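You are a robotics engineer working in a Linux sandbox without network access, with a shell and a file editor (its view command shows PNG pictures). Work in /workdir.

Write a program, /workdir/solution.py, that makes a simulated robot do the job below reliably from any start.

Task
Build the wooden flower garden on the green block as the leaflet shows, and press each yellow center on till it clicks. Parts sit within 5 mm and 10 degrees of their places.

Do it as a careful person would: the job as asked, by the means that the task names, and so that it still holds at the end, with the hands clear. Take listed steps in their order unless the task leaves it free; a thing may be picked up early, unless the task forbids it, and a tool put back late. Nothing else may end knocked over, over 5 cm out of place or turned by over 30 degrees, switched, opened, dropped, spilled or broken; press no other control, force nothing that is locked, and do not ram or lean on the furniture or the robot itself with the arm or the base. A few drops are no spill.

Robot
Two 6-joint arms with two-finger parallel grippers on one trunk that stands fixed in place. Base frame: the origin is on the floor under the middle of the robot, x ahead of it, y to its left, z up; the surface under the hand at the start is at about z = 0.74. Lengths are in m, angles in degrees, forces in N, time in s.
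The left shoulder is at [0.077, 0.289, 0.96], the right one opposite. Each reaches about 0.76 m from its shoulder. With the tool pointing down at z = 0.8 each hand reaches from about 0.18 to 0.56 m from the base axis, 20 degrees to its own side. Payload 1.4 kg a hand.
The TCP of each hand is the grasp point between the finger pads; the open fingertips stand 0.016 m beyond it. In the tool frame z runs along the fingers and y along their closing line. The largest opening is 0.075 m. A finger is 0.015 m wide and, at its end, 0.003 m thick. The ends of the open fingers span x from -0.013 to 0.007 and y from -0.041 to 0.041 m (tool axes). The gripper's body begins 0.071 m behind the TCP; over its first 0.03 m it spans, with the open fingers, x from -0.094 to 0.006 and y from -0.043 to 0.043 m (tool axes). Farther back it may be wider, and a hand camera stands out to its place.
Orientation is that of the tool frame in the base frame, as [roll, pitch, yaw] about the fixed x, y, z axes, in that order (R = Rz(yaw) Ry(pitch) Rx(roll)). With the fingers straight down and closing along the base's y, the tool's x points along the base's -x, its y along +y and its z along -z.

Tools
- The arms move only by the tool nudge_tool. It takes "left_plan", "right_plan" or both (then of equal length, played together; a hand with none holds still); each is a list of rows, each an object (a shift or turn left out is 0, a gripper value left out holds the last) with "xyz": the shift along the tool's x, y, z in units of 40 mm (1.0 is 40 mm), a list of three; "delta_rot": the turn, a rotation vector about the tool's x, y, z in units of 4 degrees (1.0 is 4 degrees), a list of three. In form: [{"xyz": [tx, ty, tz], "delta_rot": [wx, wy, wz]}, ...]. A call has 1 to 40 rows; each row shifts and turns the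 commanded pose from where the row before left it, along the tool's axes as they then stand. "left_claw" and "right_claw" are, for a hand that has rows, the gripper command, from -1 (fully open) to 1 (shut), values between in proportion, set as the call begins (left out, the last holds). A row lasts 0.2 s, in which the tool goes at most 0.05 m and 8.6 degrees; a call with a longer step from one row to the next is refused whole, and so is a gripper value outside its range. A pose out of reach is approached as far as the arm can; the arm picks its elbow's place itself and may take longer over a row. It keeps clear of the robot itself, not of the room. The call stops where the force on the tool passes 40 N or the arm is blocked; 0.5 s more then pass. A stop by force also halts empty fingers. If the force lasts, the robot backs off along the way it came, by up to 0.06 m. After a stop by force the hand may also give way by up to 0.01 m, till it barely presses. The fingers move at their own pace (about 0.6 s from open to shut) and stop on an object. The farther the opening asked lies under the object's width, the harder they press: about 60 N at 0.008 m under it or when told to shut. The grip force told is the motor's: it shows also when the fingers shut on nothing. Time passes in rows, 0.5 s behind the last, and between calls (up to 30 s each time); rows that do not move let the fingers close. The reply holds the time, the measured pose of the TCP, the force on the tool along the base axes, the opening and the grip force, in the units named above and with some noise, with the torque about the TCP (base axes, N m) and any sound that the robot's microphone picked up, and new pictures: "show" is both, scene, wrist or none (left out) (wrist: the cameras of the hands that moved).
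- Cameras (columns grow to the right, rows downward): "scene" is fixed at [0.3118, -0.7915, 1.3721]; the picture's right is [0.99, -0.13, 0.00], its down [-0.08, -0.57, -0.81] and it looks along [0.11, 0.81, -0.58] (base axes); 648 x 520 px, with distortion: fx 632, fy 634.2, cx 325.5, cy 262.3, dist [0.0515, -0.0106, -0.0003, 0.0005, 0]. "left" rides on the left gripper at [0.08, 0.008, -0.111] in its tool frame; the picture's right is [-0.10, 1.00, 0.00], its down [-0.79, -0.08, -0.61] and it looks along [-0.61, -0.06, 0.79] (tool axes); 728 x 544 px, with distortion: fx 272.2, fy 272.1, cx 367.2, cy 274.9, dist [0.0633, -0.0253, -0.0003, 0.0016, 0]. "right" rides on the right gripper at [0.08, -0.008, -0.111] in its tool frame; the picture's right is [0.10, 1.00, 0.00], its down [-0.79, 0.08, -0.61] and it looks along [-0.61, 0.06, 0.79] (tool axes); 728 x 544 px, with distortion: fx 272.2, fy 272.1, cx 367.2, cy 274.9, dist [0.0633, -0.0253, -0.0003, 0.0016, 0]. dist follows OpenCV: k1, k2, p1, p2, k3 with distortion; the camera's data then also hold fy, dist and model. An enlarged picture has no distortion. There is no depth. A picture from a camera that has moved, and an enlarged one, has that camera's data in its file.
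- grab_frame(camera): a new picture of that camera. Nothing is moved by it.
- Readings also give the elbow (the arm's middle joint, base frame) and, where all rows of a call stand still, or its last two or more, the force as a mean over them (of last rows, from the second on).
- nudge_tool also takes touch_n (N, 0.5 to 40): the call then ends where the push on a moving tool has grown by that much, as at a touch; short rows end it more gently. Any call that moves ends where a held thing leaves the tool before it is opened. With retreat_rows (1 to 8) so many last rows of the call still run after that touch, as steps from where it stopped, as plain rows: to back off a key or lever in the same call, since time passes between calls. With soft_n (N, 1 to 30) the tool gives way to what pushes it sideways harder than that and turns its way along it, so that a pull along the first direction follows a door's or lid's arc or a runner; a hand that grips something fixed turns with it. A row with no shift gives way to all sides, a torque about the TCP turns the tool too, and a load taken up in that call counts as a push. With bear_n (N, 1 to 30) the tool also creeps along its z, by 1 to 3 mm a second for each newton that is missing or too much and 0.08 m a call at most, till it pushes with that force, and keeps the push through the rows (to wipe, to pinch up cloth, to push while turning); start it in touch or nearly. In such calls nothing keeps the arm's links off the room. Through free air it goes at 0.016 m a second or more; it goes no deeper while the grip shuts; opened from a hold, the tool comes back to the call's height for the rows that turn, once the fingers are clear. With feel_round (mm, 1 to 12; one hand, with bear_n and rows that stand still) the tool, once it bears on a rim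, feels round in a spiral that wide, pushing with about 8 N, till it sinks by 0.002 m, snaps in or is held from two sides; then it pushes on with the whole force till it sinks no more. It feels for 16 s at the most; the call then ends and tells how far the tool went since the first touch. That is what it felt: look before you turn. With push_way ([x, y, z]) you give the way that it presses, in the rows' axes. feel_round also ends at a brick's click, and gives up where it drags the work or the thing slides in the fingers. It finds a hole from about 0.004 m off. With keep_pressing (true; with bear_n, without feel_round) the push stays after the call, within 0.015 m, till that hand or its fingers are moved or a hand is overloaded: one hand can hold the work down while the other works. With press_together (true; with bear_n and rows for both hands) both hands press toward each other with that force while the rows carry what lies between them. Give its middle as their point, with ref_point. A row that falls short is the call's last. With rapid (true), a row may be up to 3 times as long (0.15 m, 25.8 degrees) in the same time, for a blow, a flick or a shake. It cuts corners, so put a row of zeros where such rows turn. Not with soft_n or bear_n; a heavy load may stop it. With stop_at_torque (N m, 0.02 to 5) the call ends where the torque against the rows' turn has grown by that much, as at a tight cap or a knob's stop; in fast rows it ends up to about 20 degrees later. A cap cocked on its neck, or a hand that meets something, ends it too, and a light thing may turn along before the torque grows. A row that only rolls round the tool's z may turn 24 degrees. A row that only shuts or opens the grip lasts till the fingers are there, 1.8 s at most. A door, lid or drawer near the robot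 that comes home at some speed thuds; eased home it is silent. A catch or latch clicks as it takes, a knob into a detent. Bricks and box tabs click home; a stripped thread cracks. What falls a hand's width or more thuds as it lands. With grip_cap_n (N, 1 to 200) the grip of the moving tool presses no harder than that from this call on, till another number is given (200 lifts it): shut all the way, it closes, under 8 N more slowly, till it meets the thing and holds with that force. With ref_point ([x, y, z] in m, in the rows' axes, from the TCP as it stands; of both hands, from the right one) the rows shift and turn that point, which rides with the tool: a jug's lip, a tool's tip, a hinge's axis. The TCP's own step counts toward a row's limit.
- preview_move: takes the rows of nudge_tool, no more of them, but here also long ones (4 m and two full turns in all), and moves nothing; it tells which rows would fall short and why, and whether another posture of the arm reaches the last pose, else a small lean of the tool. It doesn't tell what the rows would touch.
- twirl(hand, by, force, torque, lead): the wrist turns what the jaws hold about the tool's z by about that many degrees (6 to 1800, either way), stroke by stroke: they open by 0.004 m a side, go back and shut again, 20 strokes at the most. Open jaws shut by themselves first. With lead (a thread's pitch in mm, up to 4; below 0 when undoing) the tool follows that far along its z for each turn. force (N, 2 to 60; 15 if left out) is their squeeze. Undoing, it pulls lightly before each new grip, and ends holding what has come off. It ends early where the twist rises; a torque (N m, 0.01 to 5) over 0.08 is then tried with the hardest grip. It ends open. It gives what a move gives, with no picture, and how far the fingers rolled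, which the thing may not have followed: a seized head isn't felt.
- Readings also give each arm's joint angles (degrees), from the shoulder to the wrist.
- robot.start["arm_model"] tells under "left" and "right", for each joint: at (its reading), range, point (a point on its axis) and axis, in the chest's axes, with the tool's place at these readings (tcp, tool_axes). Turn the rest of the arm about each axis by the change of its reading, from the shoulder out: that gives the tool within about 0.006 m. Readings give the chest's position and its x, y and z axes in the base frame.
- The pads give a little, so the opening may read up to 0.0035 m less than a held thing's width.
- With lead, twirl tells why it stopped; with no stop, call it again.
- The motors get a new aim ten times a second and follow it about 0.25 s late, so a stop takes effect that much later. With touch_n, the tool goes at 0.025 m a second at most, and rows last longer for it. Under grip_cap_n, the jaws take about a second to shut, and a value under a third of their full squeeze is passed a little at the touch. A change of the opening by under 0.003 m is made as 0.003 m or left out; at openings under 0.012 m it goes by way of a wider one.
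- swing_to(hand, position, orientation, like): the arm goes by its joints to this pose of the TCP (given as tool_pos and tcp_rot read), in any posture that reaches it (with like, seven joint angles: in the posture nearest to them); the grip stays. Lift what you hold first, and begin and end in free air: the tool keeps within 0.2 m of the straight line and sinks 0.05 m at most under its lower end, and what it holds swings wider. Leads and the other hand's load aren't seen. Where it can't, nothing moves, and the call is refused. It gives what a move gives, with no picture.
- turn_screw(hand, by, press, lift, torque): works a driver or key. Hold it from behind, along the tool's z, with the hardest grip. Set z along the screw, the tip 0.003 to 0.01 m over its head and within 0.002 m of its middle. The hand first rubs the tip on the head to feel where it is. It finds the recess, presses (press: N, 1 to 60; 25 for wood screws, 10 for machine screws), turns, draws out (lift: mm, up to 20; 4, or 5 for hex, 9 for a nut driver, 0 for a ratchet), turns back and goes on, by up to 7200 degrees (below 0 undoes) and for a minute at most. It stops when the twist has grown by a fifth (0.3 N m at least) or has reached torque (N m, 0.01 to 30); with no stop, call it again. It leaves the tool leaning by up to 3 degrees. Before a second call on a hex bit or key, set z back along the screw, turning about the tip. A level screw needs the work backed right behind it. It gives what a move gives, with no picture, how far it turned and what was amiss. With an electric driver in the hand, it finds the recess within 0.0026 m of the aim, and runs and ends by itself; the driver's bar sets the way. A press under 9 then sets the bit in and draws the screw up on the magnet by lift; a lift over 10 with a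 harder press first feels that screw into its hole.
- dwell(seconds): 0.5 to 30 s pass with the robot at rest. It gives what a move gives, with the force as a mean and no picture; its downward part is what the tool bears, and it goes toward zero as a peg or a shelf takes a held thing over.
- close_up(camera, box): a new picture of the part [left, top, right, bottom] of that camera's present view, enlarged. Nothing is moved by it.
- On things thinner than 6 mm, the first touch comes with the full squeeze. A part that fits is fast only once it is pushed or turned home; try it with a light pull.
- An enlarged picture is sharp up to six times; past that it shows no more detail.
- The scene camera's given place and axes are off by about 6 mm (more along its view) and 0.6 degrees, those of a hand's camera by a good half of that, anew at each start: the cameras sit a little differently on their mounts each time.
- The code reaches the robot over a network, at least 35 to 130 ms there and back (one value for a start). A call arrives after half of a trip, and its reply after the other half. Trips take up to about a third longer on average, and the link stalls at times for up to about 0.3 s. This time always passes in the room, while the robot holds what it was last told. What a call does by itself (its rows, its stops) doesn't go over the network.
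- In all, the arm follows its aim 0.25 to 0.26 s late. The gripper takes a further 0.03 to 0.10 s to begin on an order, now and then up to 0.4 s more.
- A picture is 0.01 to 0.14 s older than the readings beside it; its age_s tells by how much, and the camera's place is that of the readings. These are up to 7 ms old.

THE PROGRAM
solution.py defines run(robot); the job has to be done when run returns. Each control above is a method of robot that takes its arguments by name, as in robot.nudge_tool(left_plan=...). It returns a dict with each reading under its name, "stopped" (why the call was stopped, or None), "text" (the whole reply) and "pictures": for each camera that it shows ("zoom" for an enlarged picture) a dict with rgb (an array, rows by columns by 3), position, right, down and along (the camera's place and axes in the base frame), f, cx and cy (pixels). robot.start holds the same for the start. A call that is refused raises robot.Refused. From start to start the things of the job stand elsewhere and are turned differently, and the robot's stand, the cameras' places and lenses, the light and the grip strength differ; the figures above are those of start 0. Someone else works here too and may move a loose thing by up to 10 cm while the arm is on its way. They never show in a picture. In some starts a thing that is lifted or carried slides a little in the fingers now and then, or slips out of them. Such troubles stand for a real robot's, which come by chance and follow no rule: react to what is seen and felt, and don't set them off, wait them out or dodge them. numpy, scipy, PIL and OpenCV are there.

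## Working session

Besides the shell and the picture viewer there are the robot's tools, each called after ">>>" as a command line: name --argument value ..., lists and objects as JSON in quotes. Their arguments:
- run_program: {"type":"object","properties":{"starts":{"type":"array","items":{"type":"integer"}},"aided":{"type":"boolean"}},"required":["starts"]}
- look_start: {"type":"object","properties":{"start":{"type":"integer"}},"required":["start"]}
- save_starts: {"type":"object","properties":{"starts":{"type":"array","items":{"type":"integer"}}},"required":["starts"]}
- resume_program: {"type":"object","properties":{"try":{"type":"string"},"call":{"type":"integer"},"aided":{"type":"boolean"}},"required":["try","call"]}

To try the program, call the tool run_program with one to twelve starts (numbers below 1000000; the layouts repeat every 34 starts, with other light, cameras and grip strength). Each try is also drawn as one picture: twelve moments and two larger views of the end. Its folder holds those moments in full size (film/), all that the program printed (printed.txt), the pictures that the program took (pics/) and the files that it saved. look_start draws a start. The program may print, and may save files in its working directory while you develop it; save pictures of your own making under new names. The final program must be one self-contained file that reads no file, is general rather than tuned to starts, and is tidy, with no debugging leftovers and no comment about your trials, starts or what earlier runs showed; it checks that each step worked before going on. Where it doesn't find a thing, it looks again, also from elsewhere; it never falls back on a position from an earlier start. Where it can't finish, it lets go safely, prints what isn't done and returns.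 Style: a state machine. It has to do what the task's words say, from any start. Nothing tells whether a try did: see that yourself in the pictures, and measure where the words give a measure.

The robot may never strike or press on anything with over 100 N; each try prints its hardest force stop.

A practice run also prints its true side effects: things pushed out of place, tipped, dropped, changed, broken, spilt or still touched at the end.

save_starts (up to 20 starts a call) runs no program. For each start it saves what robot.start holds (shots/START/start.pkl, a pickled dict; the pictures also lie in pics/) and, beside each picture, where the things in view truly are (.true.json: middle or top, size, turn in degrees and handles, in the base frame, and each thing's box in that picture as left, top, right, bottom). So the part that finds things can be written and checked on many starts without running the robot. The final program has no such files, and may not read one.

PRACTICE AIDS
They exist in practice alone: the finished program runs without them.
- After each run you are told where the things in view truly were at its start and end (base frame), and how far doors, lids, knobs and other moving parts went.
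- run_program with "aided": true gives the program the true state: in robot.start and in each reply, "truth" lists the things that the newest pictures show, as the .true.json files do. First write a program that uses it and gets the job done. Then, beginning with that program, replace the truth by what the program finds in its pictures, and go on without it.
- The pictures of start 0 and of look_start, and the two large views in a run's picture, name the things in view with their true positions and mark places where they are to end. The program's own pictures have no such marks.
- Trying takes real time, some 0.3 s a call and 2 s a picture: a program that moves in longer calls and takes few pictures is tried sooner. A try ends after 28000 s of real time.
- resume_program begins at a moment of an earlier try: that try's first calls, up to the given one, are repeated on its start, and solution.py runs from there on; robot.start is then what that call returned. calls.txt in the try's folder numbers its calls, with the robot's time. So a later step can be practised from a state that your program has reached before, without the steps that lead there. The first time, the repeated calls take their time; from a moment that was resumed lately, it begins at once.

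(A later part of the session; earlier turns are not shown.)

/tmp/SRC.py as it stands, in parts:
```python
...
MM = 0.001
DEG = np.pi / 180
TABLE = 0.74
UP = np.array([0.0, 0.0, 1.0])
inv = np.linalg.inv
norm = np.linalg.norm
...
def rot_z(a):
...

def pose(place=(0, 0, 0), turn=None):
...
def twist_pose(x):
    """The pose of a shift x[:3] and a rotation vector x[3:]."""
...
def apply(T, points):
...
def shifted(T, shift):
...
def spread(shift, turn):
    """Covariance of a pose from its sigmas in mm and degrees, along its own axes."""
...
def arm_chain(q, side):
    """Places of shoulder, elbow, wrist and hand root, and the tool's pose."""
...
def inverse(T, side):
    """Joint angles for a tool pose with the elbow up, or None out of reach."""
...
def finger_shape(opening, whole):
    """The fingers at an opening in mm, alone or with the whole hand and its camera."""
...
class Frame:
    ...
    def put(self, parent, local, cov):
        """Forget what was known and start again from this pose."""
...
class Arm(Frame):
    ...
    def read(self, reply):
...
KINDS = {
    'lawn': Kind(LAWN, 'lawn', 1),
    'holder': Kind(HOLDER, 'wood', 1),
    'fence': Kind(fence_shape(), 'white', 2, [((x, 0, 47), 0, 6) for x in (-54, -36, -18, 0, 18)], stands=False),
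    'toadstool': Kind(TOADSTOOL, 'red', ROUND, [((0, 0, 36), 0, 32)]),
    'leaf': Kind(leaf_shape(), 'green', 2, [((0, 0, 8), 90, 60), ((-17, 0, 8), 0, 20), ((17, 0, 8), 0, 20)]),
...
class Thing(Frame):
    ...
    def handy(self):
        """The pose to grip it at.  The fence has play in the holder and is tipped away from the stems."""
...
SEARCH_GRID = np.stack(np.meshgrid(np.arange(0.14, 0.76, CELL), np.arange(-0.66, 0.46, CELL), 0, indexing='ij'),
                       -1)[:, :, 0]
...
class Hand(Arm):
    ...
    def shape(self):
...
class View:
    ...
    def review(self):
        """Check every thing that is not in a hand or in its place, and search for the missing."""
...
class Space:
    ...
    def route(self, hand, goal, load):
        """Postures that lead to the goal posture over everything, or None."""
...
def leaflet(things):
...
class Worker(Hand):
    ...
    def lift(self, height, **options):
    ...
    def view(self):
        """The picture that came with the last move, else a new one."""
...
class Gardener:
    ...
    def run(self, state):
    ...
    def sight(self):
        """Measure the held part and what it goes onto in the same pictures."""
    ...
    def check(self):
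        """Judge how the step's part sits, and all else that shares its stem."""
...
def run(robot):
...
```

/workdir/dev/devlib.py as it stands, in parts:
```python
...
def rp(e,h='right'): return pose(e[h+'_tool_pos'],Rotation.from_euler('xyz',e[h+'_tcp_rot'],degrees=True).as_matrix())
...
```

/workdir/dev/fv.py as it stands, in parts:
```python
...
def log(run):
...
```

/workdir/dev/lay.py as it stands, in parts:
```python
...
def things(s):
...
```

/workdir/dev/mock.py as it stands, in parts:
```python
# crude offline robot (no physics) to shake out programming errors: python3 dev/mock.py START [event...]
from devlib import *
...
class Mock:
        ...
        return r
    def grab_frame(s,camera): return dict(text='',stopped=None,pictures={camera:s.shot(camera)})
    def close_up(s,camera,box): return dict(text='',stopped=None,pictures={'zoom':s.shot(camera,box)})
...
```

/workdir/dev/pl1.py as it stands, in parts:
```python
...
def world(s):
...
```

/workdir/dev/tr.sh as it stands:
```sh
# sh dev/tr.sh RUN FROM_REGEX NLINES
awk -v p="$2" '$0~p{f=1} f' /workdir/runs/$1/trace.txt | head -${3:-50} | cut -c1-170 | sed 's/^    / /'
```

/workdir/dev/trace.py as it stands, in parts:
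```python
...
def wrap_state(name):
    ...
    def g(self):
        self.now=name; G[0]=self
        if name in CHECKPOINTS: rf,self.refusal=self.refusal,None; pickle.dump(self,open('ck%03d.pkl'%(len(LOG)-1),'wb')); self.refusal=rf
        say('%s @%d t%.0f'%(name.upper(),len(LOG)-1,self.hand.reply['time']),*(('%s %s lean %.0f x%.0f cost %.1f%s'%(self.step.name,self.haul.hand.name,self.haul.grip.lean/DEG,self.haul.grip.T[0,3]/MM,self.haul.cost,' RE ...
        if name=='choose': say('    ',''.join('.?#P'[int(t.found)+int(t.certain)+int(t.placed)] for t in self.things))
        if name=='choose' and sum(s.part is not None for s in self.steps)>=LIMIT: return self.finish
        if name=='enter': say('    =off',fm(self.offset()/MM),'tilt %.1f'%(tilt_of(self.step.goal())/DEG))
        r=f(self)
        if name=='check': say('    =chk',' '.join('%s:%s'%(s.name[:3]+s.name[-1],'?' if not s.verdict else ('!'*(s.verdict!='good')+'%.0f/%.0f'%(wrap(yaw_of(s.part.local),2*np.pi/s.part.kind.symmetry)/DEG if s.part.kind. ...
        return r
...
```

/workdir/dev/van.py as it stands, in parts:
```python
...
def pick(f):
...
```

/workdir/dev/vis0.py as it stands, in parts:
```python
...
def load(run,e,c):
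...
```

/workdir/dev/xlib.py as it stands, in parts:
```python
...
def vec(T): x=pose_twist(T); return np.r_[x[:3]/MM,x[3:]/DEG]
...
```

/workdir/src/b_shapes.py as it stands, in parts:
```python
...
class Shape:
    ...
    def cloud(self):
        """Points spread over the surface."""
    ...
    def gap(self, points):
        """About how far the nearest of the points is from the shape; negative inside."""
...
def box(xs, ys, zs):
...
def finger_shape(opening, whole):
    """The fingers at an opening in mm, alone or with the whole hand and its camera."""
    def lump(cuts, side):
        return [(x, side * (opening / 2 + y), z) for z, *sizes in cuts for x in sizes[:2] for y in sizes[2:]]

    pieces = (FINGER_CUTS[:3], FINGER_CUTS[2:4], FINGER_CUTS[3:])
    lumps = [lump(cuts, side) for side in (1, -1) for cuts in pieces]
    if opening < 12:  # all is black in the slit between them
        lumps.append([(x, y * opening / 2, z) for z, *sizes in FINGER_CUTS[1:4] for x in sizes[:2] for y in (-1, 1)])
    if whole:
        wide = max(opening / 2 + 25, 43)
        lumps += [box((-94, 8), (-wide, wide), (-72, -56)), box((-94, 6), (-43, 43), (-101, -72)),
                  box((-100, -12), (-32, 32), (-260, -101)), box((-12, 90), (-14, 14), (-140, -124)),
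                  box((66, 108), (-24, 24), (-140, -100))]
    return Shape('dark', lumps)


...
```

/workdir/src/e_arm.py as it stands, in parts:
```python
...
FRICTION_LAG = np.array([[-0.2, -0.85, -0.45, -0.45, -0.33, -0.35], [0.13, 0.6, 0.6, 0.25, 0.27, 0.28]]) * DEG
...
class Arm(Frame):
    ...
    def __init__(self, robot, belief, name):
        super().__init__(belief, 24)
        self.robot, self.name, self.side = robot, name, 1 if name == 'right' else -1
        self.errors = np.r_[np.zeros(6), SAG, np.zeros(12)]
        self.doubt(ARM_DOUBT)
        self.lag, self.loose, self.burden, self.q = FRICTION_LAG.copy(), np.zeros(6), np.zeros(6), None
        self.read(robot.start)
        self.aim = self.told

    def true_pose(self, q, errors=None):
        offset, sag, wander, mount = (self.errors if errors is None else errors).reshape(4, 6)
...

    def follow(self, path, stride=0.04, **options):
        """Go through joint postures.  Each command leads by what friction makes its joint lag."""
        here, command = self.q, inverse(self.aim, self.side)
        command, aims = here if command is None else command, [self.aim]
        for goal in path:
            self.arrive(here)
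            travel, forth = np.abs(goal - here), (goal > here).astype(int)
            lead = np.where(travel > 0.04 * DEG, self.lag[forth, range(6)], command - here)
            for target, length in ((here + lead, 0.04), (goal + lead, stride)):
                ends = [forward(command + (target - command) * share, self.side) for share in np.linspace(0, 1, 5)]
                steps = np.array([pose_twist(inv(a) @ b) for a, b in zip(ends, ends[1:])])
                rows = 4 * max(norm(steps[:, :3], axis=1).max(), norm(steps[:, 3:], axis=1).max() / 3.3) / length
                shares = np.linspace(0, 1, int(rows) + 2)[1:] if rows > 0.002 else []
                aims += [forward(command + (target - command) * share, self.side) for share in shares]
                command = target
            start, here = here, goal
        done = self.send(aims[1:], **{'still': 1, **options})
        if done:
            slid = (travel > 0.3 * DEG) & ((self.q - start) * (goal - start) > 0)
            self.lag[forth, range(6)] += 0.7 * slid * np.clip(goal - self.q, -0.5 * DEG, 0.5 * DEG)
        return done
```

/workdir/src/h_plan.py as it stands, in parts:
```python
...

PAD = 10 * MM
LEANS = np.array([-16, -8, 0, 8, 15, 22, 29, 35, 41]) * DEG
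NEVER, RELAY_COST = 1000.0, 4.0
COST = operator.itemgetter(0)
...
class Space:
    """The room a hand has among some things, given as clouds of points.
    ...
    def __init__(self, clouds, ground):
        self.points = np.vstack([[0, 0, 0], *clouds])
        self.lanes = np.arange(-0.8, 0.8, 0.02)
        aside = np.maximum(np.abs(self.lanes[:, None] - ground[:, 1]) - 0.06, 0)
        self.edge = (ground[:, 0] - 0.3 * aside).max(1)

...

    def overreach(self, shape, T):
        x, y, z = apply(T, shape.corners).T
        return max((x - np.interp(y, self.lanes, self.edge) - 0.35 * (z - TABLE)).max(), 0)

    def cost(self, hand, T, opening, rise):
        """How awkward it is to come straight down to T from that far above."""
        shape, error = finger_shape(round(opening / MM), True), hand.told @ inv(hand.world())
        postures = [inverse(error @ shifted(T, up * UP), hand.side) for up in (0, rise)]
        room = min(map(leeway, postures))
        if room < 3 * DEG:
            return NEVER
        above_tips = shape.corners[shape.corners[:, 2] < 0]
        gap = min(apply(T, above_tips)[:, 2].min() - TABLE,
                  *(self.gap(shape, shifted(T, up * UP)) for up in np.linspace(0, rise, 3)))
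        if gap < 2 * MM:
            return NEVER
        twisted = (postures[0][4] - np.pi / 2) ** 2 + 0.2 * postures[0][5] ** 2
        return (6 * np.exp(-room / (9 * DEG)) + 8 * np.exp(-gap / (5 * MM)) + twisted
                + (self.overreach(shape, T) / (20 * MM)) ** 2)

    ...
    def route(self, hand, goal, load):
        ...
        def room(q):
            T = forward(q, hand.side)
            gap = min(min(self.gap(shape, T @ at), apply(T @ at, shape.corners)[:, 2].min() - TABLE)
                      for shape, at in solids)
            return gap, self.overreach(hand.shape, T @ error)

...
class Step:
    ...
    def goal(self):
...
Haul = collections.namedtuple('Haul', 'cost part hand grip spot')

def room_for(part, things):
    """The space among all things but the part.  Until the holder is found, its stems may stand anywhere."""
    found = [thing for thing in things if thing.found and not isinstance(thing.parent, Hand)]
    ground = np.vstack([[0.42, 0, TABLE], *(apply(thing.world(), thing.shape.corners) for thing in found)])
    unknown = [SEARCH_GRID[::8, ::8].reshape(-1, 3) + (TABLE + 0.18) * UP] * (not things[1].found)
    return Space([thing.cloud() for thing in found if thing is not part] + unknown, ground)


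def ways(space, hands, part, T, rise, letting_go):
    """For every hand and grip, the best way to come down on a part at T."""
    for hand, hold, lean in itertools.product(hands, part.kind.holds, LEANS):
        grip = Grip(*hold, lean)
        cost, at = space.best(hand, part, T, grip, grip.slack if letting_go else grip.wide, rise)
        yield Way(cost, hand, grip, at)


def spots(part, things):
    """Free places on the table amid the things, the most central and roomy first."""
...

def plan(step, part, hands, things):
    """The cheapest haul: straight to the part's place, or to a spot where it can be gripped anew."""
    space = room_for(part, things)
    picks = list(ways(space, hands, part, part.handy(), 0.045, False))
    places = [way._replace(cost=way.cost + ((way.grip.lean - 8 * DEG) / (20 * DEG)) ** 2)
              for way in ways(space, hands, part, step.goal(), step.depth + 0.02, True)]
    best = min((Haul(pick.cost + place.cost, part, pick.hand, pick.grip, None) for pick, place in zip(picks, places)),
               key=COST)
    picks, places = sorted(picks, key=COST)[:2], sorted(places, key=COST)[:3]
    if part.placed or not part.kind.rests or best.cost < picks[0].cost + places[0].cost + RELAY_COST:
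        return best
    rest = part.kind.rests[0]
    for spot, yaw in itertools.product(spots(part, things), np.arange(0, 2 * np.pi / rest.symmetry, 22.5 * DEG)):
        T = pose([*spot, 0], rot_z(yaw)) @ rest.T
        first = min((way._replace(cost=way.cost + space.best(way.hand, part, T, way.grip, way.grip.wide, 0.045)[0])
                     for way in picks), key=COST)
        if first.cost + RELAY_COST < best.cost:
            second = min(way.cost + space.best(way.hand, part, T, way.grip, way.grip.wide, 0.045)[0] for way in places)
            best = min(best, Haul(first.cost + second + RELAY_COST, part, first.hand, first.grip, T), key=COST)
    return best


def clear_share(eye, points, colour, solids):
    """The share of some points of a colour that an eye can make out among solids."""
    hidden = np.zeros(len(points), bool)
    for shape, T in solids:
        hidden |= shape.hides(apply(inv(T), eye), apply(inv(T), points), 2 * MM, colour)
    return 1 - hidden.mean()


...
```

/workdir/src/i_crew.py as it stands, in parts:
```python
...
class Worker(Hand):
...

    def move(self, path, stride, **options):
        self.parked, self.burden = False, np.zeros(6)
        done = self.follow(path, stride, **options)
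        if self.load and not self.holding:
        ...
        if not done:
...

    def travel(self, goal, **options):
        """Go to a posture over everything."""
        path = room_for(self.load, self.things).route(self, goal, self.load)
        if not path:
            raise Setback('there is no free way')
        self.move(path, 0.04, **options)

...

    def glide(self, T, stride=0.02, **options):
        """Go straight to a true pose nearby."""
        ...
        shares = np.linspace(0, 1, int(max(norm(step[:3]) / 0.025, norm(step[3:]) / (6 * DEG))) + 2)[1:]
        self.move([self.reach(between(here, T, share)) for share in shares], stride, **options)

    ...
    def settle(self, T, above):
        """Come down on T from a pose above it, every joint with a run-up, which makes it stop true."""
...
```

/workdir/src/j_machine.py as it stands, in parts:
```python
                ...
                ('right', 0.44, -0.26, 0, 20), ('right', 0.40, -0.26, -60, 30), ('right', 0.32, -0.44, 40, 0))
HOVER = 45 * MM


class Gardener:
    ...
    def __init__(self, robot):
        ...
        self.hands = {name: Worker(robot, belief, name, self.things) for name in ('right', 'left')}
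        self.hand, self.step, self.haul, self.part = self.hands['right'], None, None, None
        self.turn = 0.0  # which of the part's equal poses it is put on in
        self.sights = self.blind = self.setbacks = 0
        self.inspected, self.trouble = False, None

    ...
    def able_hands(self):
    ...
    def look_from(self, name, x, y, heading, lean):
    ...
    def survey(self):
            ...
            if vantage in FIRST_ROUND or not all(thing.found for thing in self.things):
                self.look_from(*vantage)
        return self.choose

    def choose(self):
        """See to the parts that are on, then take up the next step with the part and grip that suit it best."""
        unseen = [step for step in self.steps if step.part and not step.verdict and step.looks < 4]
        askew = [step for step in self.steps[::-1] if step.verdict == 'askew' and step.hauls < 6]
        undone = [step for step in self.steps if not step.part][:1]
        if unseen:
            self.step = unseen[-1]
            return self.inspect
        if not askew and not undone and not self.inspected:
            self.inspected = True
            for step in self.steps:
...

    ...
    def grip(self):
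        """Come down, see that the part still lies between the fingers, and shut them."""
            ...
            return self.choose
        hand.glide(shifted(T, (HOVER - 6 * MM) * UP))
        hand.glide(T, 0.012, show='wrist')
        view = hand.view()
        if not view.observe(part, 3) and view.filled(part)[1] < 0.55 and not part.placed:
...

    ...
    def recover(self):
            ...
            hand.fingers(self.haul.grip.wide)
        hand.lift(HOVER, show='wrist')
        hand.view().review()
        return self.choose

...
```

View /workdir/dev/t1.png

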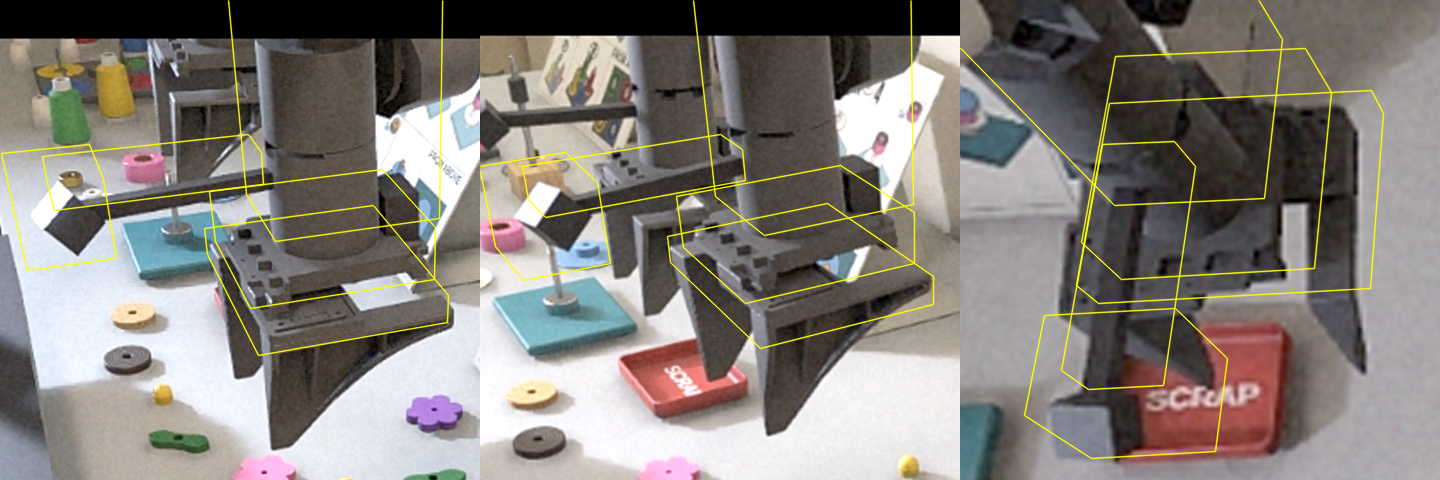

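```bash
cd /workdir && export OMP_NUM_THREADS=1 && rm -f dev/t1.png && sh dev/tr.sh 014_start0 'APPROACH @621' 12; python3 dev/fv.py -w 640 014_start0:622 014_start0:623; python3 - <<'E'
import pickle
L=pickle.load(open('/workdir/runs/014_start0/log.pkl','rb'))
for n in (621,622,624,625): e=L[n]; print(n,e['right_joint angles'],e['right_elbow'],e['right_opening'])
E
```

```text
APPROACH @621 t1025 center right lean 22 x-4 cost 6.2
 #622 fit lawn f272 sup 0.81 n65 d[-0.1 -0.1 -0.1 -0.0 0.0 0.1] s[0.46 0.19 0.33 0.10 0.11 0.09]
 #622 fit center f272 sup 0.85 n22 d[-0.3 0.2 -0.0 0.0 -0.0 -0.6] s[0.15 0.40 0.38 0.20 0.19 3.36]
 #623 fit center f1642 sup 0.88 n141 d[-0.1 0.2 0.4 -0.0 -0.1 0.8] s[0.07 0.26 0.27 0.19 0.17 1.41]
GRIP @623 t1031
 @624 t1033 off [499.1 -34.8 790.7] F [-0.6 0.2 -0.9] op 36.9 sq 0  
 @625 t1035 off [497.4 -37.9 757.8] F [0.0 0.5 2.8] op 36.9 sq 0 STOP stops so far: 3, the hardest at 42 N stopped in row 7 (right hand): the force on the tool passed 
RECOVER @625 t1035 the hand ran into something
014_start0:622 lawn sup 0.80 n63 [-0.28 -0.38 -0.06 -0.08  0.07  0.17]
014_start0:622 center sup 0.88 n23 [-0.50  0.61 -0.02  0.00 -0.01 -0.65]
014_start0:623 center sup 0.86 n139 [-0.10  0.30  0.45 -0.01 -0.07  0.87]
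621 [18.6, 12.5, 0.0, 102.8, 41.9, 92.7, 15.6] [0.1331, -0.2749, 1.218] 0.0279
622 [29.3, 59.7, 0.0, 57.1, 55.5, 69.8, -58.2] [0.2762, -0.1779, 1.093] 0.0369
624 [29.1, 59.6, 0.0, 57.5, 54.6, 70.2, -58.4] [0.277, -0.18, 1.0931] 0.0369
625 [28.9, 61.5, 0.0, 61.8, 48.5, 70.2, -58.3] [0.2801, -0.1779, 1.086] 0.0369
```

View /workdir/dev/t1.png

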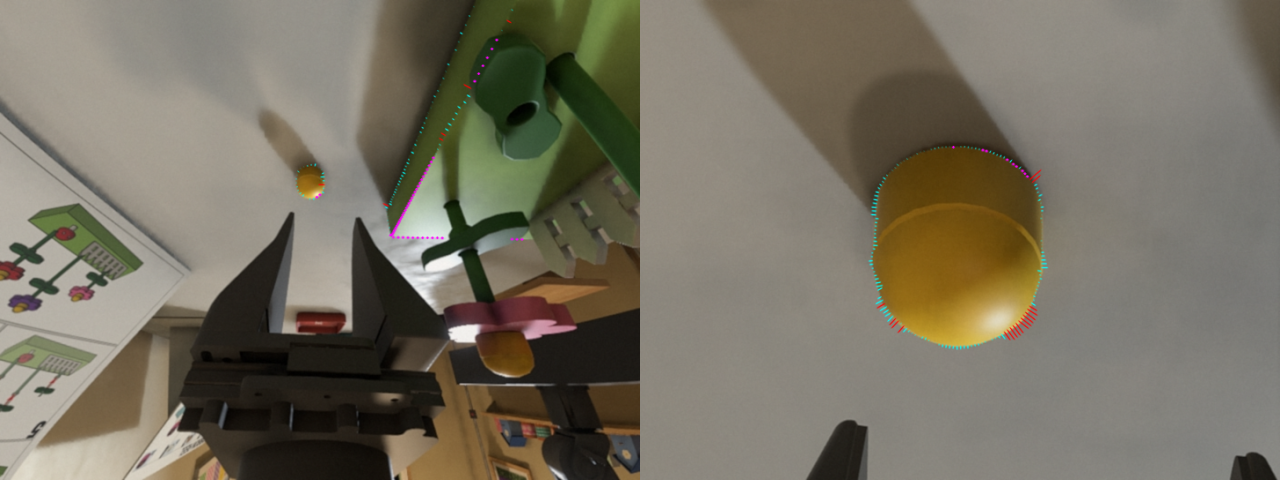

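```bash
cd /workdir && cat dev/pl1.py | head -40; python3 - <<'E'
def sub(p,a,b,n=1):
    s=open(p).read(); assert s.count(a)>=1,(p,a); open(p,'w').write(s.replace(a,b))
sub('src/b_shapes.py',"box((-12, 90), (-14, 14), (-140, -124)),\n                  box((66, 108), (-24, 24), (-140, -100))]","box((-12, 90), (-16, 16), (-140, -110)),\n                  box((64, 108), (-25, 25), (-140, -96))]")
p='src/h_plan.py'
sub(p,"""        self.points = np.vstack([[0, 0, 0], *clouds])
""","""        self.points = np.vstack([[0, 0, 0], *clouds])
        self.tall = np.vstack([[0, 0, 0], self.points[self.points[:, 2] > TABLE + 0.06]])
""")
sub(p,"""    def overreach(self, shape, T):""","""    def arm_gap(self, hand, q):
        \"\"\"How far the forearm and the wrist stay from the things.\"\"\"
        joints, gaps = arm_chain(q, hand.side)[0], []
        for start, link in zip(joints[1:3], np.diff(joints[1:], axis=0)):
            shares = np.clip((self.tall - start) @ link / (link @ link), 0, 1)
            gaps.append(norm(self.tall - start - np.outer(shares, link), axis=1).min() - ARM_RADIUS)
        return min(gaps)

    def overreach(self, shape, T):""")
sub(p,"PAD = 10 * MM\n","PAD, ARM_RADIUS = 10 * MM, 55 * MM\n")
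sub(p,"""        gap = min(apply(T, above_tips)[:, 2].min() - TABLE,
                  *(self.gap(shape, shifted(T, up * UP)) for up in np.linspace(0, rise, 3)))""","""        gap = min(apply(T, above_tips)[:, 2].min() - TABLE, self.arm_gap(hand, postures[0]),
                  *(self.gap(shape, shifted(T, up * UP)) for up in np.linspace(0, 1.5 * rise, 4)))""")
sub(p,"""            return gap, self.overreach(hand.shape, T @ error)""","""            return min(gap, self.arm_gap(hand, q) + 0.008), self.overreach(hand.shape, T @ error)""")
s=open(p).read()
a=s.index('def room_for'); b=s.index('def ways')
s=s[:a]+'''def room_for(part, things, done=()):
    """The space among all things but the part, as it is now or as it will be when some steps are done.

    Until the holder is found, its stems may stand anywhere.
    """
    found = [thing for thing in things if thing.found and not isinstance(thing.parent, Hand)]
    ground = np.vstack([[0.42, 0, TABLE], *(apply(thing.world(), thing.shape.corners) for thing in found)])
    clouds = [thing.cloud() for thing in found if thing is not part and not (done and thing.packed)]
    goals = {things[0].name: things[0].world()}
    for step in done:
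        goals[step.name] = goals[step.base.name] @ step.seat
        clouds.append(apply(goals[step.name], KINDS[step.name].shape.cloud))
    if not things[1].found:
        clouds.append(SEARCH_GRID[::8, ::8].reshape(-1, 3) + (TABLE + 0.18) * UP)
    return Space(clouds, ground)


'''+s[b:]
a=s.index('def plan('); b=s.index('def clear_share')
s=s[:a]+'''def relay(part, picks, places, now, later, things, limit):
    """The cheapest haul under a limit to a spot, by one of the picks now and then by one of the places' grips."""
    rest, best = part.kind.rests[0], Haul(limit, part, None, None, None)
    picks, places = sorted(picks, key=COST)[:2], sorted(places, key=COST)[:3]
    for spot, yaw in itertools.product(spots(part, things), np.arange(0, 2 * np.pi / rest.symmetry, 22.5 * DEG)):
        if best.cost < picks[0].cost + places[0].cost + RELAY_COST + 0.5:
            break
        T = pose([*spot, 0], rot_z(yaw)) @ rest.T
        first = min((way._replace(cost=way.cost + now.best(way.hand, part, T, way.grip, way.grip.wide, HOVER)[0])
                     for way in picks), key=COST)
        if first.cost + RELAY_COST < best.cost:
            second = min(way.cost + later.best(way.hand, part, T, way.grip, way.grip.wide, HOVER)[0] for way in places)
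            best = min(best, Haul(first.cost + second + RELAY_COST, part, first.hand, first.grip, T), key=COST)
    return best if best.hand else None


def plan(step, part, hands, things):
    """The cheapest haul: straight to the part's place, or to a spot where it can be gripped anew."""
    space = room_for(part, things)
    picks = list(ways(space, hands, part, part.handy(), HOVER, False))
    places = [way._replace(cost=way.cost + ((way.grip.lean - 8 * DEG) / (20 * DEG)) ** 2)
              for way in ways(space, hands, part, step.goal(), step.depth + 0.02, True)]
    best = min((Haul(pick.cost + place.cost, part, pick.hand, pick.grip, None) for pick, place in zip(picks, places)),
               key=COST)
    if part.placed or not part.kind.rests:
        return best
    return relay(part, picks, places, space, space, things, best.cost) or best


def plan_ahead(steps, part, hands, things):
    """A haul that gets a part out from behind the flowers before they stand, if that pays."""
    last = max(number for number, step in enumerate(steps) if step.name == part.name)
    now, later = room_for(part, things), room_for(part, things, steps[:last])
    picks, hemmed = (list(ways(space, hands, part, part.world(), HOVER, False)) for space in (now, later))
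    if min(hemmed, key=COST).cost < min(picks, key=COST).cost + 2.5:
        return None
    stem = next(step for step in steps if step.name == steps[last].base.name)
    places = ways(later, hands, part, stem.goal() @ steps[last].seat, 0.03, True)
    return relay(part, picks, places, now, later, things, NEVER)


'''+s[b:]
s=s.replace("PAD, ARM_RADIUS = 10 * MM, 55 * MM\n","PAD, HOVER, ARM_RADIUS = 10 * MM, 45 * MM, 55 * MM\n")
open(p,'w').write(s)
sub('src/j_machine.py',"HOVER = 45 * MM\n","")
E
```

```text
from devlib import *
from lay import things
class R: pass
NAMES=['lawn','holder','long stem','middling stem','short stem','fence','pink blossom','purple blossom','red blossom','toadstool','leaf','leaf','leaf','center','center','center']
TN={'fence':'picket fence','lawn':'lawn block','holder':'stem block','toadstool':'wooden toadstool','leaf':'leaf pair','center':'flower center'}
def world(s):
    r=R(); r.start=pickle.load(open(f'shots/{s}/start.pkl','rb'))
    B=Belief(); H=[Hand(r,B,h) for h in('right','left')]; TH=[]; TR=things(s)
    for h in H: h.arrive(inverse(pose([.24,-.38*h.side,1.06],tool_turn(0,10*DEG)),h.side)); h.told=forward(h.q,h.side)
    for n in NAMES:
        t=Thing(B,n); c=[x for x in TR if x['name']==TN.get(n,n)]; TH.append(t)
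        if not c:
            if n=='holder':
                f=[x for x in TR if x['name']=='picket fence']; l=[x for x in TR if x['name']=='short stem']
                if not f or not l: continue
                W=min((pose([*f[0]['centre'][:2],.764],rot_z(f[0]['yaw']*DEG+a))@at_mm(0,22) for a in(0,np.pi)),key=lambda W:norm(apply(W,[-.025,.022,0])[:2]-l[0]['centre'][:2]))
                t.put(None,W,spread(1,1)); t.eyes=[0]
            continue
        x=c[0]; TR.remove(x); t.put(None,pose([*x['centre'][:2],x['foot_top_z'][n in('lawn','holder')]],rot_z(x['yaw']*DEG)),spread(1,1)); t.eyes=[0]
    if TH[5].found and TH[1].found: TH[5].put(TH[1],at_mm(0,-22,-18),spread(1,1))
    return B,H,TH
if __name__=='__main__':
  for s in map(int,sys.argv[1:]):
    t0=time.time(); B,H,TH=world(s); out=[]
    for st in leaflet(TH):
        for k in range(3):
            c=[t for t in TH if t.name==st.name and t.found and not t.placed]
            if not c or not st.base.found: out.append('?'); break
            h=min((plan(st,p,H,TH) for p in c),key=COST)
            out.append('%s%s%d:%.0f%s'%(st.name[:2],h.hand.name[0].upper(),round(h.grip.lean/DEG),h.cost,'>'*(h.spot is not None)))
            if h.spot is not None: h.part.put(None,h.spot,spread(1,1))
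            else: h.part.put(st.base,st.seat,spread(1,1)); h.part.placed=True; break
    print(s,'%.0fs'%(time.time()-t0),' '.join(out),flush=True)
```

```bash
cd /workdir && export OMP_NUM_THREADS=1 && python3 - <<'E'
def sub(p,a,b,n=1):
    s=open(p).read(); assert s.count(a)>=1,(p,a); open(p,'w').write(s.replace(a,b))
sub('dev/pl1.py',"    for st in leaflet(TH):\n","""    ST=leaflet(TH)
    for p in TH[6:]:
        if p.found and p.name!='toadstool' and TH[1].found:
            h=plan_ahead(ST,p,H,TH)
            if h: out.append('[%s%s:%.0f]'%(p.name[:2],h.hand.name[0].upper(),h.cost)); p.put(None,h.spot,spread(1,1))
    for st in ST:
""")
sub('dev/pl1.py',"out.append('%s%s%d:%.0f%s'","(h.cost>5.5 or h.spot is not None) and out.append('%s%s%d:%.0f%s'")
sub('src/j_machine.py',"""                self.look_from(*vantage)
        return self.choose

    def choose""","""                self.look_from(*vantage)
        self.in_the_way = [thing for thing in self.things if thing.name in {step.name for step in self.steps[5:]}]
        return self.choose

    def prepare(self):
        \"\"\"Move a part while it can still be reached, if the flowers would hem it in.\"\"\"
        self.part = self.in_the_way.pop()
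        if not (self.part.found and self.lawn.found):
            return self.choose
        self.haul, self.sights, self.blind = plan_ahead(self.steps, self.part, self.able_hands(), self.things), 0, 0
        return self.approach if self.haul else self.choose

    def choose""")
sub('src/j_machine.py',"""        if unseen:
            self.step""","""        if self.in_the_way:
            return self.prepare
        if unseen:
            self.step""")
sub('src/j_machine.py',"self.inspected, self.trouble = False, None","self.in_the_way, self.inspected, self.trouble = [], False, None")
sub('src/j_machine.py',"self.hands['right'], None, None, None","self.hands['right'], self.steps[0], None, None")
sub('src/j_machine.py',"""        hand.lift(HOVER, show='wrist')
        hand.view().review()""","""        if hand.world()[2, 3] < 0.96:
            hand.lift(HOVER, show='wrist')
        hand.view().review()""")
sub('dev/trace.py',"(self.step.name,self.haul.hand.name","(self.part.name,self.haul.hand.name")
E
(python3 dev/pl1.py $(seq 0 2 33) > /tmp/p1.txt 2>&1 &  python3 dev/pl1.py $(seq 1 2 33) > /tmp/p2.txt 2>&1; wait); sort -n /tmp/p1.txt /tmp/p2.txt
```

```text
0 22s leL29:6> ceR22:6 ceR22:6
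1 18s toR-16:6 ceR-8:7 ceR8:7
2 16s ceR8:6 ceR22:6 ceR29:8
3 18s ceR15:6 ceR15:6
4 19s ceL22:6 ceR15:7 ceL29:8
5 15s leL15:6> leR35:6 ceL22:6 ceR22:8 ceL29:8
6 14s ceR8:6 ceR22:7
7 13s reL35:5> ceR22:6 ceR29:7
8 14s leR35:8 leR41:8 ceR35:7 ceL29:7
9 20s leL-16:6> ceR22:6 ceR8:7
10 14s leL29:6 ceL22:6 ceR15:6 ceL29:6
11 16s ceR15:6 ceR15:7 ceL22:8
12 11s ceR41:8 ceL35:7
13 13s ceR15:6 ceR8:6 ceR22:7
14 16s ceR22:6 ceR8:7
15 15s ceL22:6 ceR22:8 ceR-16:10
16 15s leL35:8> ceR22:6 ceL35:10>
17 15s ceR29:7 ceL29:6
18 16s [ceR:11] ceR15:6 ceR22:6 ceR22:6
19 13s ceR15:6 ceR15:7 ceL29:7
20 12s ceR29:6 ceR15:7 ceR35:7
21 13s ceR-8:7 ceL15:6 ceR15:7
22 15s leR-16:6 piL29:7> ceR-16:7 ceR8:6 ceR0:8
23 12s ceR22:6 ceR29:7 ceR22:7
24 16s ceR8:6 ceR15:7 ceR-16:9
25 16s leL-16:7> ceR15:6 ceR15:6
26 16s leL22:5> reL35:5> ceL22:6 ceR22:6 ceR35:7
27 12s ceL29:7 ceR0:7 ceR-16:12
28 14s ceL22:6 ceR8:6 ceL29:6
29 19s piL22:6> ceL35:7
30 17s ceR15:6 ceL29:7 ceR22:9
31 14s ceL22:6 ceL29:7 ceR35:8
32 12s ceR22:6 ceR-16:9
33 16s ceR15:6 ceR22:6
```

```bash
cd /workdir && export OMP_NUM_THREADS=1 && python3 - <<'E'
import sys; sys.path.insert(0,'dev')
from devlib import *
class H: side=1
pts=apply(pose([.405,-.105,.898]),KINDS['purple blossom'].shape.cloud); pts=np.vstack([pts,[.405,-.105,.916]])
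S=Space([pts],pts)
for q in ([29.1,59.6,57.5,54.6,70.2,-58.4],[28.9,61.5,61.8,48.5,70.2,-58.3]):
    q=np.array(q)*DEG; J,T=arm_chain(q,1); print(J[1:]*1000,S.arm_gap(H,q)*1000,S.gap(finger_shape(37,True),T)*1000)
E
```

```text
[[ 276.44 -179.53 1093.59]
 [ 490.89  -60.17 1035.39]
 [ 500.21  -54.98  962.27]] 44.49316148170871 21.65553087646641
[[ 280.62 -178.21 1085.97]
 [ 488.73  -63.33 1001.60]
 [ 497.96  -58.23  928.46]] 26.985780861558 31.050798240293524
```

```bash
cd /workdir && rm -f dev/t1.png && python3 - <<'E'
import cv2,numpy as np
a=cv2.imread('runs/014_start0/film.png'); b=cv2.imread('runs/014_start0/film/11_1035s.png'); print(a.shape,b.shape)
x=cv2.resize(a[720:1000,860:1230],(740,560),interpolation=cv2.INTER_CUBIC)
h,w=b.shape[:2]; y=cv2.resize(b[int(h*.2):int(h*.85),int(w*.15):int(w*.75)],(640,560),interpolation=cv2.INTER_CUBIC)
cv2.imwrite('dev/t1.png',np.uint8(np.clip(np.hstack([x,y])**.75*4.2,0,255)))
E
```

```text
(1000, 1280, 3) (400, 640, 3)
```

View /workdir/dev/t1.png

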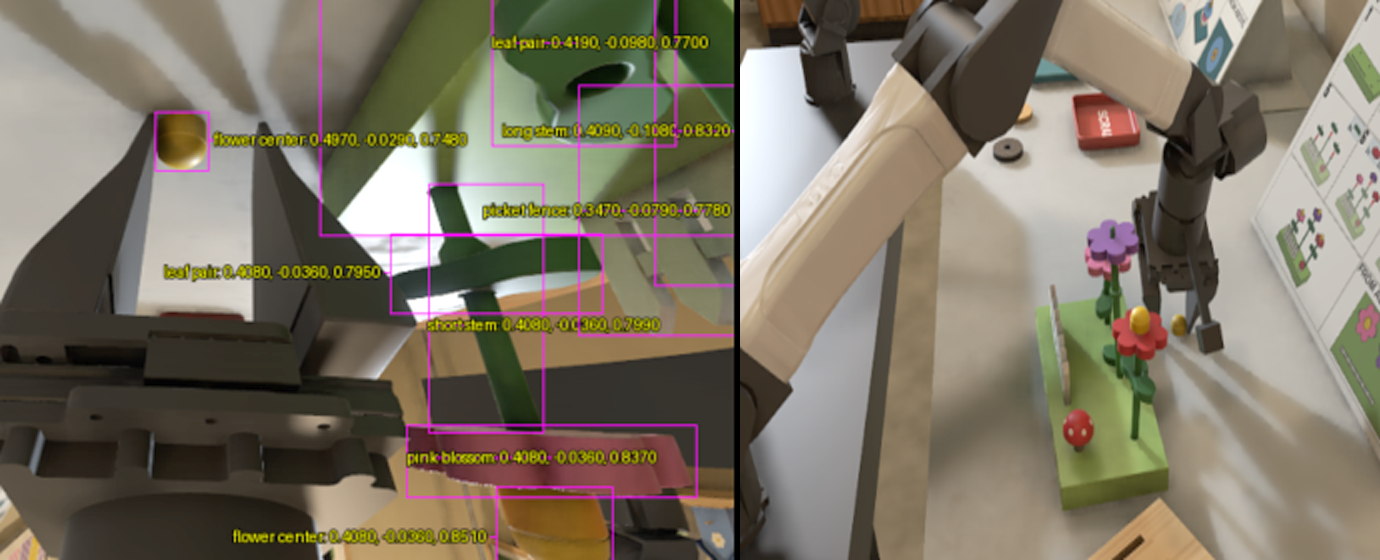

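```bash
cd /workdir && export OMP_NUM_THREADS=1 && python3 - <<'E'
import sys; sys.path.insert(0,'dev')
from fv import *
for run in('014_start0','014_start2'):
  L=log(run); first={}
  for n,e in enumerate(L):
    fs=e['extra'].get('fits')
    if fs and e['call']!='close_up':
        h=next(iter(e['pics'])); T=fs[0]['screens'][0][1]; first.setdefault(h,T); d=vec(inv(first[h])@T)
        if n%7==0 or n in(622,): print(run[-1],n,h[0],d)
f=log('014_start0')[623]['extra']['fits'][0]; print('center in tool',apply(inv(f['screens'][0][1]),f['T'][:3,3])/MM, (inv(f['screens'][0][1])@f['T'])[:3,2])
E
```

```text
0 49 r [ 0.01  0.01  0.40 -0.02  0.42 -0.04]
0 56 r [ 0.03 -0.01  0.31 -0.05  0.39 -0.06]
0 245 r [ 0.03 -0.01  0.33 -0.06  0.36 -0.04]
0 322 l [-0.03  0.01 -0.01 -0.13  0.01 -0.13]
0 371 l [-0.04  0.03 -0.01 -0.14  0.00 -0.13]
0 567 r [ 0.04  0.01  0.39 -0.03  0.41  0.01]
0 574 r [ 0.04  0.01  0.39 -0.03  0.41  0.01]
0 622 r [ 0.05  0.04  0.41 -0.02  0.42  0.02]
2 49 r [-0.00  0.08  0.07  0.06 -0.03  0.06]
2 56 r [ 0.02  0.07  0.03  0.05 -0.05  0.06]
2 112 r [ 0.02  0.08  0.03  0.01 -0.11  0.05]
2 280 r [ 0.02  0.16  0.08  0.07 -0.05  0.07]
center in tool [ 14.43 -11.41  49.57] [-0.37  0.04 -0.93]
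```

```bash
cd /workdir && export OMP_NUM_THREADS=1 && python3 - <<'E'
import sys; sys.path.insert(0,'dev')
from fv import *
L=log('014_start0')
aim=rp(L[618])
for n in range(619,626):
    e=L[n]
    if 'right_plan' not in e['kw']: continue
    for r in e['kw']['right_plan']: aim=aim@twist_pose(np.r_[np.array(r['xyz'])*.04,np.array(r['delta_rot'])*4*DEG])
    print(n,len(e['kw']['right_plan']),'cmd-q',(inverse(aim,1)-inverse(rp(e),1))/DEG,'dpos',(aim[:3,3]-rp(e)[:3,3])/MM)
import re
print([ (n,e['stopped'][-90:]) for n,e in enumerate(L) if e.get('stopped')])
class U(pickle.Unpickler):
    def find_class(s,m,n):
        try: return super().find_class(m,n)
        except Exception: return type(n,(),{'__setstate__':lambda s,d:s.__dict__.update(d if isinstance(d,dict) else {}),'__new__':lambda c,*a,**k:object.__new__(c)})
for c in ('031','164','567','592','621'):
    g=U(open(f'runs/014_start0/ck{c}.pkl','rb')).load(); print(c,(g.hands['right'].lag/DEG).ravel())
E
```

```text
619 3 cmd-q [ 0.00 -0.52  0.24 -1.45 -0.50  0.05] dpos [ 4.52  3.11  3.53]
620 4 cmd-q [-0.04 -0.49  0.14 -1.09 -0.60  0.04] dpos [ 3.62  2.81  3.53]
621 6 cmd-q [-0.08 -2.05 -0.84 -0.51 -0.59  0.07] dpos [  6.26   3.43  18.09]
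622 21 cmd-q [ 0.02  0.05 -1.02 -0.41 -0.29 -0.50] dpos [ 5.85  4.25  4.32]
624 3 cmd-q [-0.27 -1.89 -2.40 -0.25  0.40 -0.50] dpos [ 18.36   5.77  27.54]
625 7 cmd-q [-0.34  1.60 -2.04 -0.13  0.64 -0.72] dpos [ 8.72 -1.13 -4.84]
[(589, 'he arm was blocked (hand on something outside); the commanded pose is now the measured one'), (618, 'at 42 N (the readings are from after the stop); the commanded pose is now the measured one'), (625, 'at 40 N (the readings are from after the stop); the commanded pose is now the measured one')]
031 [-0.16 -0.88 -0.66 -0.62 -0.31 -0.23  0.29  1.05  0.24  0.43  0.50  0.64]
164 [-0.33 -1.23 -0.45 -0.86 -0.40 -0.39  0.31  0.68  0.99  0.55  0.66  0.52]
567 [-0.28 -1.22 -0.56 -0.66 -0.30 -0.51  0.19  0.43  0.93  0.51  0.40  0.44]
592 [-0.37 -1.67 -0.55 -0.33 -0.39 -0.56  0.20  0.54  1.16 -0.03  0.49  0.32]
621 [-0.39 -1.94 -0.82 -0.97 -1.06 -0.32  0.32  0.43  1.01 -0.55  0.09  0.63]
```

```bash
cd /workdir && export OMP_NUM_THREADS=1 && python3 - <<'E'
import sys; sys.path.insert(0,'dev')
from fv import *
L=log('014_start0')
for n in (621,622,624):
    print(n,[l for l in L[n]['text'].split('\n') if not l.startswith(('left','right_','chest'))])
aim=rp(L[618])
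for n in range(619,626):
    e=L[n]
    for r in e['kw'].get('right_plan',[]):
        aim=aim@twist_pose(np.r_[np.array(r['xyz'])*.04,np.array(r['delta_rot'])*4*DEG])
        if n==624 or n==622 and r is e['kw']['right_plan'][-1]: print(n,inverse(aim,1)/DEG,aim[:3,3]/MM)
    if n in(622,624): print('   q',inverse(rp(e),1)/DEG,rp(e)[:3,3]/MM)
# cmd-q over the free moves of the run, between stops
aim=rp(L[0]); R=[]
for n,e in enumerate(L[:589]):
    if 'right_plan' not in e['kw']: continue
    for r in e['kw']['right_plan']: aim=aim@twist_pose(np.r_[np.array(r['xyz'])*.04,np.array(r['delta_rot'])*4*DEG])
    if e['kw'].get('show'): R.append(np.r_[n,(inverse(aim,1)-inverse(rp(e),1))/DEG,inverse(aim,1)[1:3]/DEG])
R=np.array(R); print(R[np.argsort(R[:,-1])][:8])
E
```

```text
621 ['time: 1025.2', "right joints allow a turn about the tool's z of: [100.0, -140.0]", 'stops so far: 2, the hardest at 42 N']
622 ['time: 1031.1', "right joints allow a turn about the tool's z of: [180.0, -60.0]", 'stops so far: 2, the hardest at 42 N']
624 ['time: 1032.7', "right joints allow a turn about the tool's z of: [180.0, -50.0]", 'stops so far: 2, the hardest at 42 N']
622 [ 29.38  59.79  56.00  55.16  69.49 -58.74] [493.55 -29.45 796.82]
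   q [ 29.36  59.73  57.01  55.57  69.78 -58.24] [487.70 -33.70 792.50]
624 [ 28.98  57.80  56.26  54.96  69.86 -58.55] [500.14 -31.02 812.63]
624 [ 28.80  57.72  55.10  54.38  70.55 -58.90] [509.66 -30.13 818.94]
624 [ 28.80  57.72  55.10  54.38  70.55 -58.90] [509.66 -30.13 818.94]
   q [ 29.07  59.61  57.50  54.62  70.14 -58.40] [491.30 -35.90 791.40]
[[373.00   0.06  -0.03   1.17  -1.32  -0.58  -0.50  62.85  48.45]
 [239.00   0.05   1.19  -0.34   0.40   0.46   0.54  57.65  60.21]
 [  6.00  -0.19   0.67  -0.53   0.09  -0.26  -0.49  29.15  64.96]
 [568.00  -0.02   0.92  -0.83  -0.25  -0.39  -0.55  52.65  68.35]
 [ 32.00  -0.23   0.95  -0.71  -0.54   0.37   0.34  47.54  72.90]
 [567.00  -0.01  -0.74  -1.08   0.98   0.09   0.02  23.03  79.09]
 [473.00  -0.18   0.12  -0.68   0.66  -0.28  -0.28  25.15  81.22]
 [521.00  -0.25   0.70  -0.54   0.75  -0.22  -0.43  24.99  81.62]]
```

```bash
cd /workdir && export OMP_NUM_THREADS=1 && python3 - <<'E'
def sub(p,a,b,n=1):
    s=open(p).read(); assert s.count(a)>=1,(p,a); open(p,'w').write(s.replace(a,b))
p='src/e_arm.py'
sub(p,"""    def follow(self, path, stride=0.04, **options):
        \"\"\"Go through joint postures.  Each command leads by what friction makes its joint lag.\"\"\"
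""","""    def resync(self):
        \"\"\"A stop leaves the commanded pose unknown; this sets it anew.  Free air only.\"\"\"
        told, reply, name = self.told, self.reply, self.name
        self.read(self.robot.swing_to(hand=name, position=reply[name + '_tool_pos'],
                                      orientation=reply[name + '_tcp_rot'], like=reply[name + '_joint angles']))
        self.aim, self.lag, self.adrift = told, FRICTION_LAG.copy(), False

    def follow(self, path, stride, free, **options):
        \"\"\"Go through joint postures.  Each command leads by its joint's lag, which is learnt in free air.\"\"\"
""")
sub(p,"""        if done:
            slid =""","""        if done and free:
            slid =""")
sub(p,"""-0.5 * DEG, 0.5 * DEG)
""","""-0.5 * DEG, 0.5 * DEG)
            self.lag = np.clip(self.lag, FRICTION_LAG - 0.7 * DEG, FRICTION_LAG + 0.7 * DEG)
""")
sub(p,"""                self.aim = self.told
                return False""","""                self.aim, self.adrift = self.told, True
                return False""")
sub(p,"        self.aim = self.told\n\n    def true_pose","        self.aim, self.adrift = self.told, False\n\n    def true_pose")
p='src/i_crew.py'
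sub(p,"def move(self, path, stride, **options):","def move(self, path, stride, free=True, **options):")
sub(p,"self.follow(path, stride, **options)","self.follow(path, stride, free, **options)")
sub(p,"def glide(self, T, stride=0.02, **options):","def glide(self, T, stride=0.02, free=False, **options):")
sub(p,"for share in shares], stride, **options)","for share in shares], stride, free, **options)")
sub(p,"""        path = room_for(self.load, self.things).route(self, goal, self.load)
""","""        if self.adrift:
            self.adrift = False
            self.resync()
        path = room_for(self.load, self.things).route(self, goal, self.load)
""")
sub('src/e_arm.py',"self.aim, self.lag, self.adrift = told, FRICTION_LAG.copy(), False","self.aim, self.lag = told, FRICTION_LAG.copy()")
p='src/j_machine.py'
sub(p,"""        hand.glide(shifted(T, (HOVER - 6 * MM) * UP))
        hand.glide(T, 0.012, show='wrist')
""","""        hand.glide(shifted(T, (HOVER - 8 * MM) * UP), free=True)
        for _ in range(3):
            if norm((hand.world() - T)[:2, 3]) > 2 * MM:
                hand.settle(shifted(T, (HOVER - 8 * MM) * UP), shifted(T, HOVER * UP))
        hand.glide(T, 0.007, show='wrist')
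""")
sub('dev/mock.py',"    def grab_frame(","    def swing_to(s,hand,position,orientation,like): s.aim[hand]=s.T[hand]; return s.reply()\n    def grab_frame(")
E
printf "LIMIT=99\nPRESS=dict(show='wrist')\n" > dev/opt.py; sh dev/mk.sh dev/trace.py dev/opt.py; timeout 560 python3 dev/mock.py 18 2>&1 | tail -4; python3 dev/sm.py mock18 | cut -c1-200 | head -20
```

```text
not done: center None
not done: center None
calls 275 sim 445 real 78
[('lon', -1, 30, -18), ('mid', 75, 28, -18), ('sho', -75, 28, -18), ('fen', -36, -36, -18), ('pin', -75, 28, 67), ('pur', 0, 28, 132), ('red', 75, 28, 97), ('toa', 76, -31, -18), ('lea', 0, 28, 90), ('lea', 75, 28, 55), ('lea', -75, 28, 25), ('cen', -237, -191, -26), ('cen', 1, -128, -26), ('cen', 249, -163, 255)]

@10 center R 35 x-6 c10.3 RELAY: <SET_DOWN @18>
@21 red blossom R 29 c5.0 RELAY: <SET_DOWN @28>
@31 fence R 8 x-55 c2.8: S@38 (-0.2,-0.1 t0)>2 {0/3}
@53 toadstool R 22 x-4 c1.6: S@60 (-0.3,-0.2 t0)>0 {0/-0}
@75 long stem R 15 x-3 c0.6: S@82 (-0.3,-0.0 t0)>0 {0/1}
@95 middling stem R 15 x-3 c0.4: S@102 (-0.3,-0.0 t0)>0 {0/0}
@117 short stem R 15 x-3 c0.5: S@124 (-0.4,-0.2 t0)>1 {0/0}
@139 leaf R 15 c2.5: S@146 (0.2,0.3 t0)>0 {0/0 0/-0}
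@164 leaf R 35 c3.6: S@171 (0.1,0.3 t0)>-0 {0/-0 -0/-0}
@187 leaf R 29 c2.8: S@194 (0.3,0.1 t0)>-0 {0/-0 -0/-0}
@214 pink blossom L 35 c3.2: S@222 (0.2,-0.1 t0)>0 !shor#233(.07) {0/-0 0/-0 0/-0}
@233 red blossom R 15 c0.8: S@241 (0.4,0.2 t0)>-0 !midd#256(.29) {0/-0 0/-0 0/-1}
@256 purple blossom R 22 c1.9: S@263 (0.3,0.1 t0)>-0 !long#278(.45) {0/-0 -0/-0 0/-1}
@278 center R 15 x-3 c5.5: S@285 !shor#286(.00)X S@292 !shor#293(.00)X S@299 !shor#300(.00)X S@306 !shor#307(.00)X S@313 !shor#314(.00)X S@320 !shor#321(.00)X S@327 !shor#328(.00)X S@334 !shor#335(.00
```

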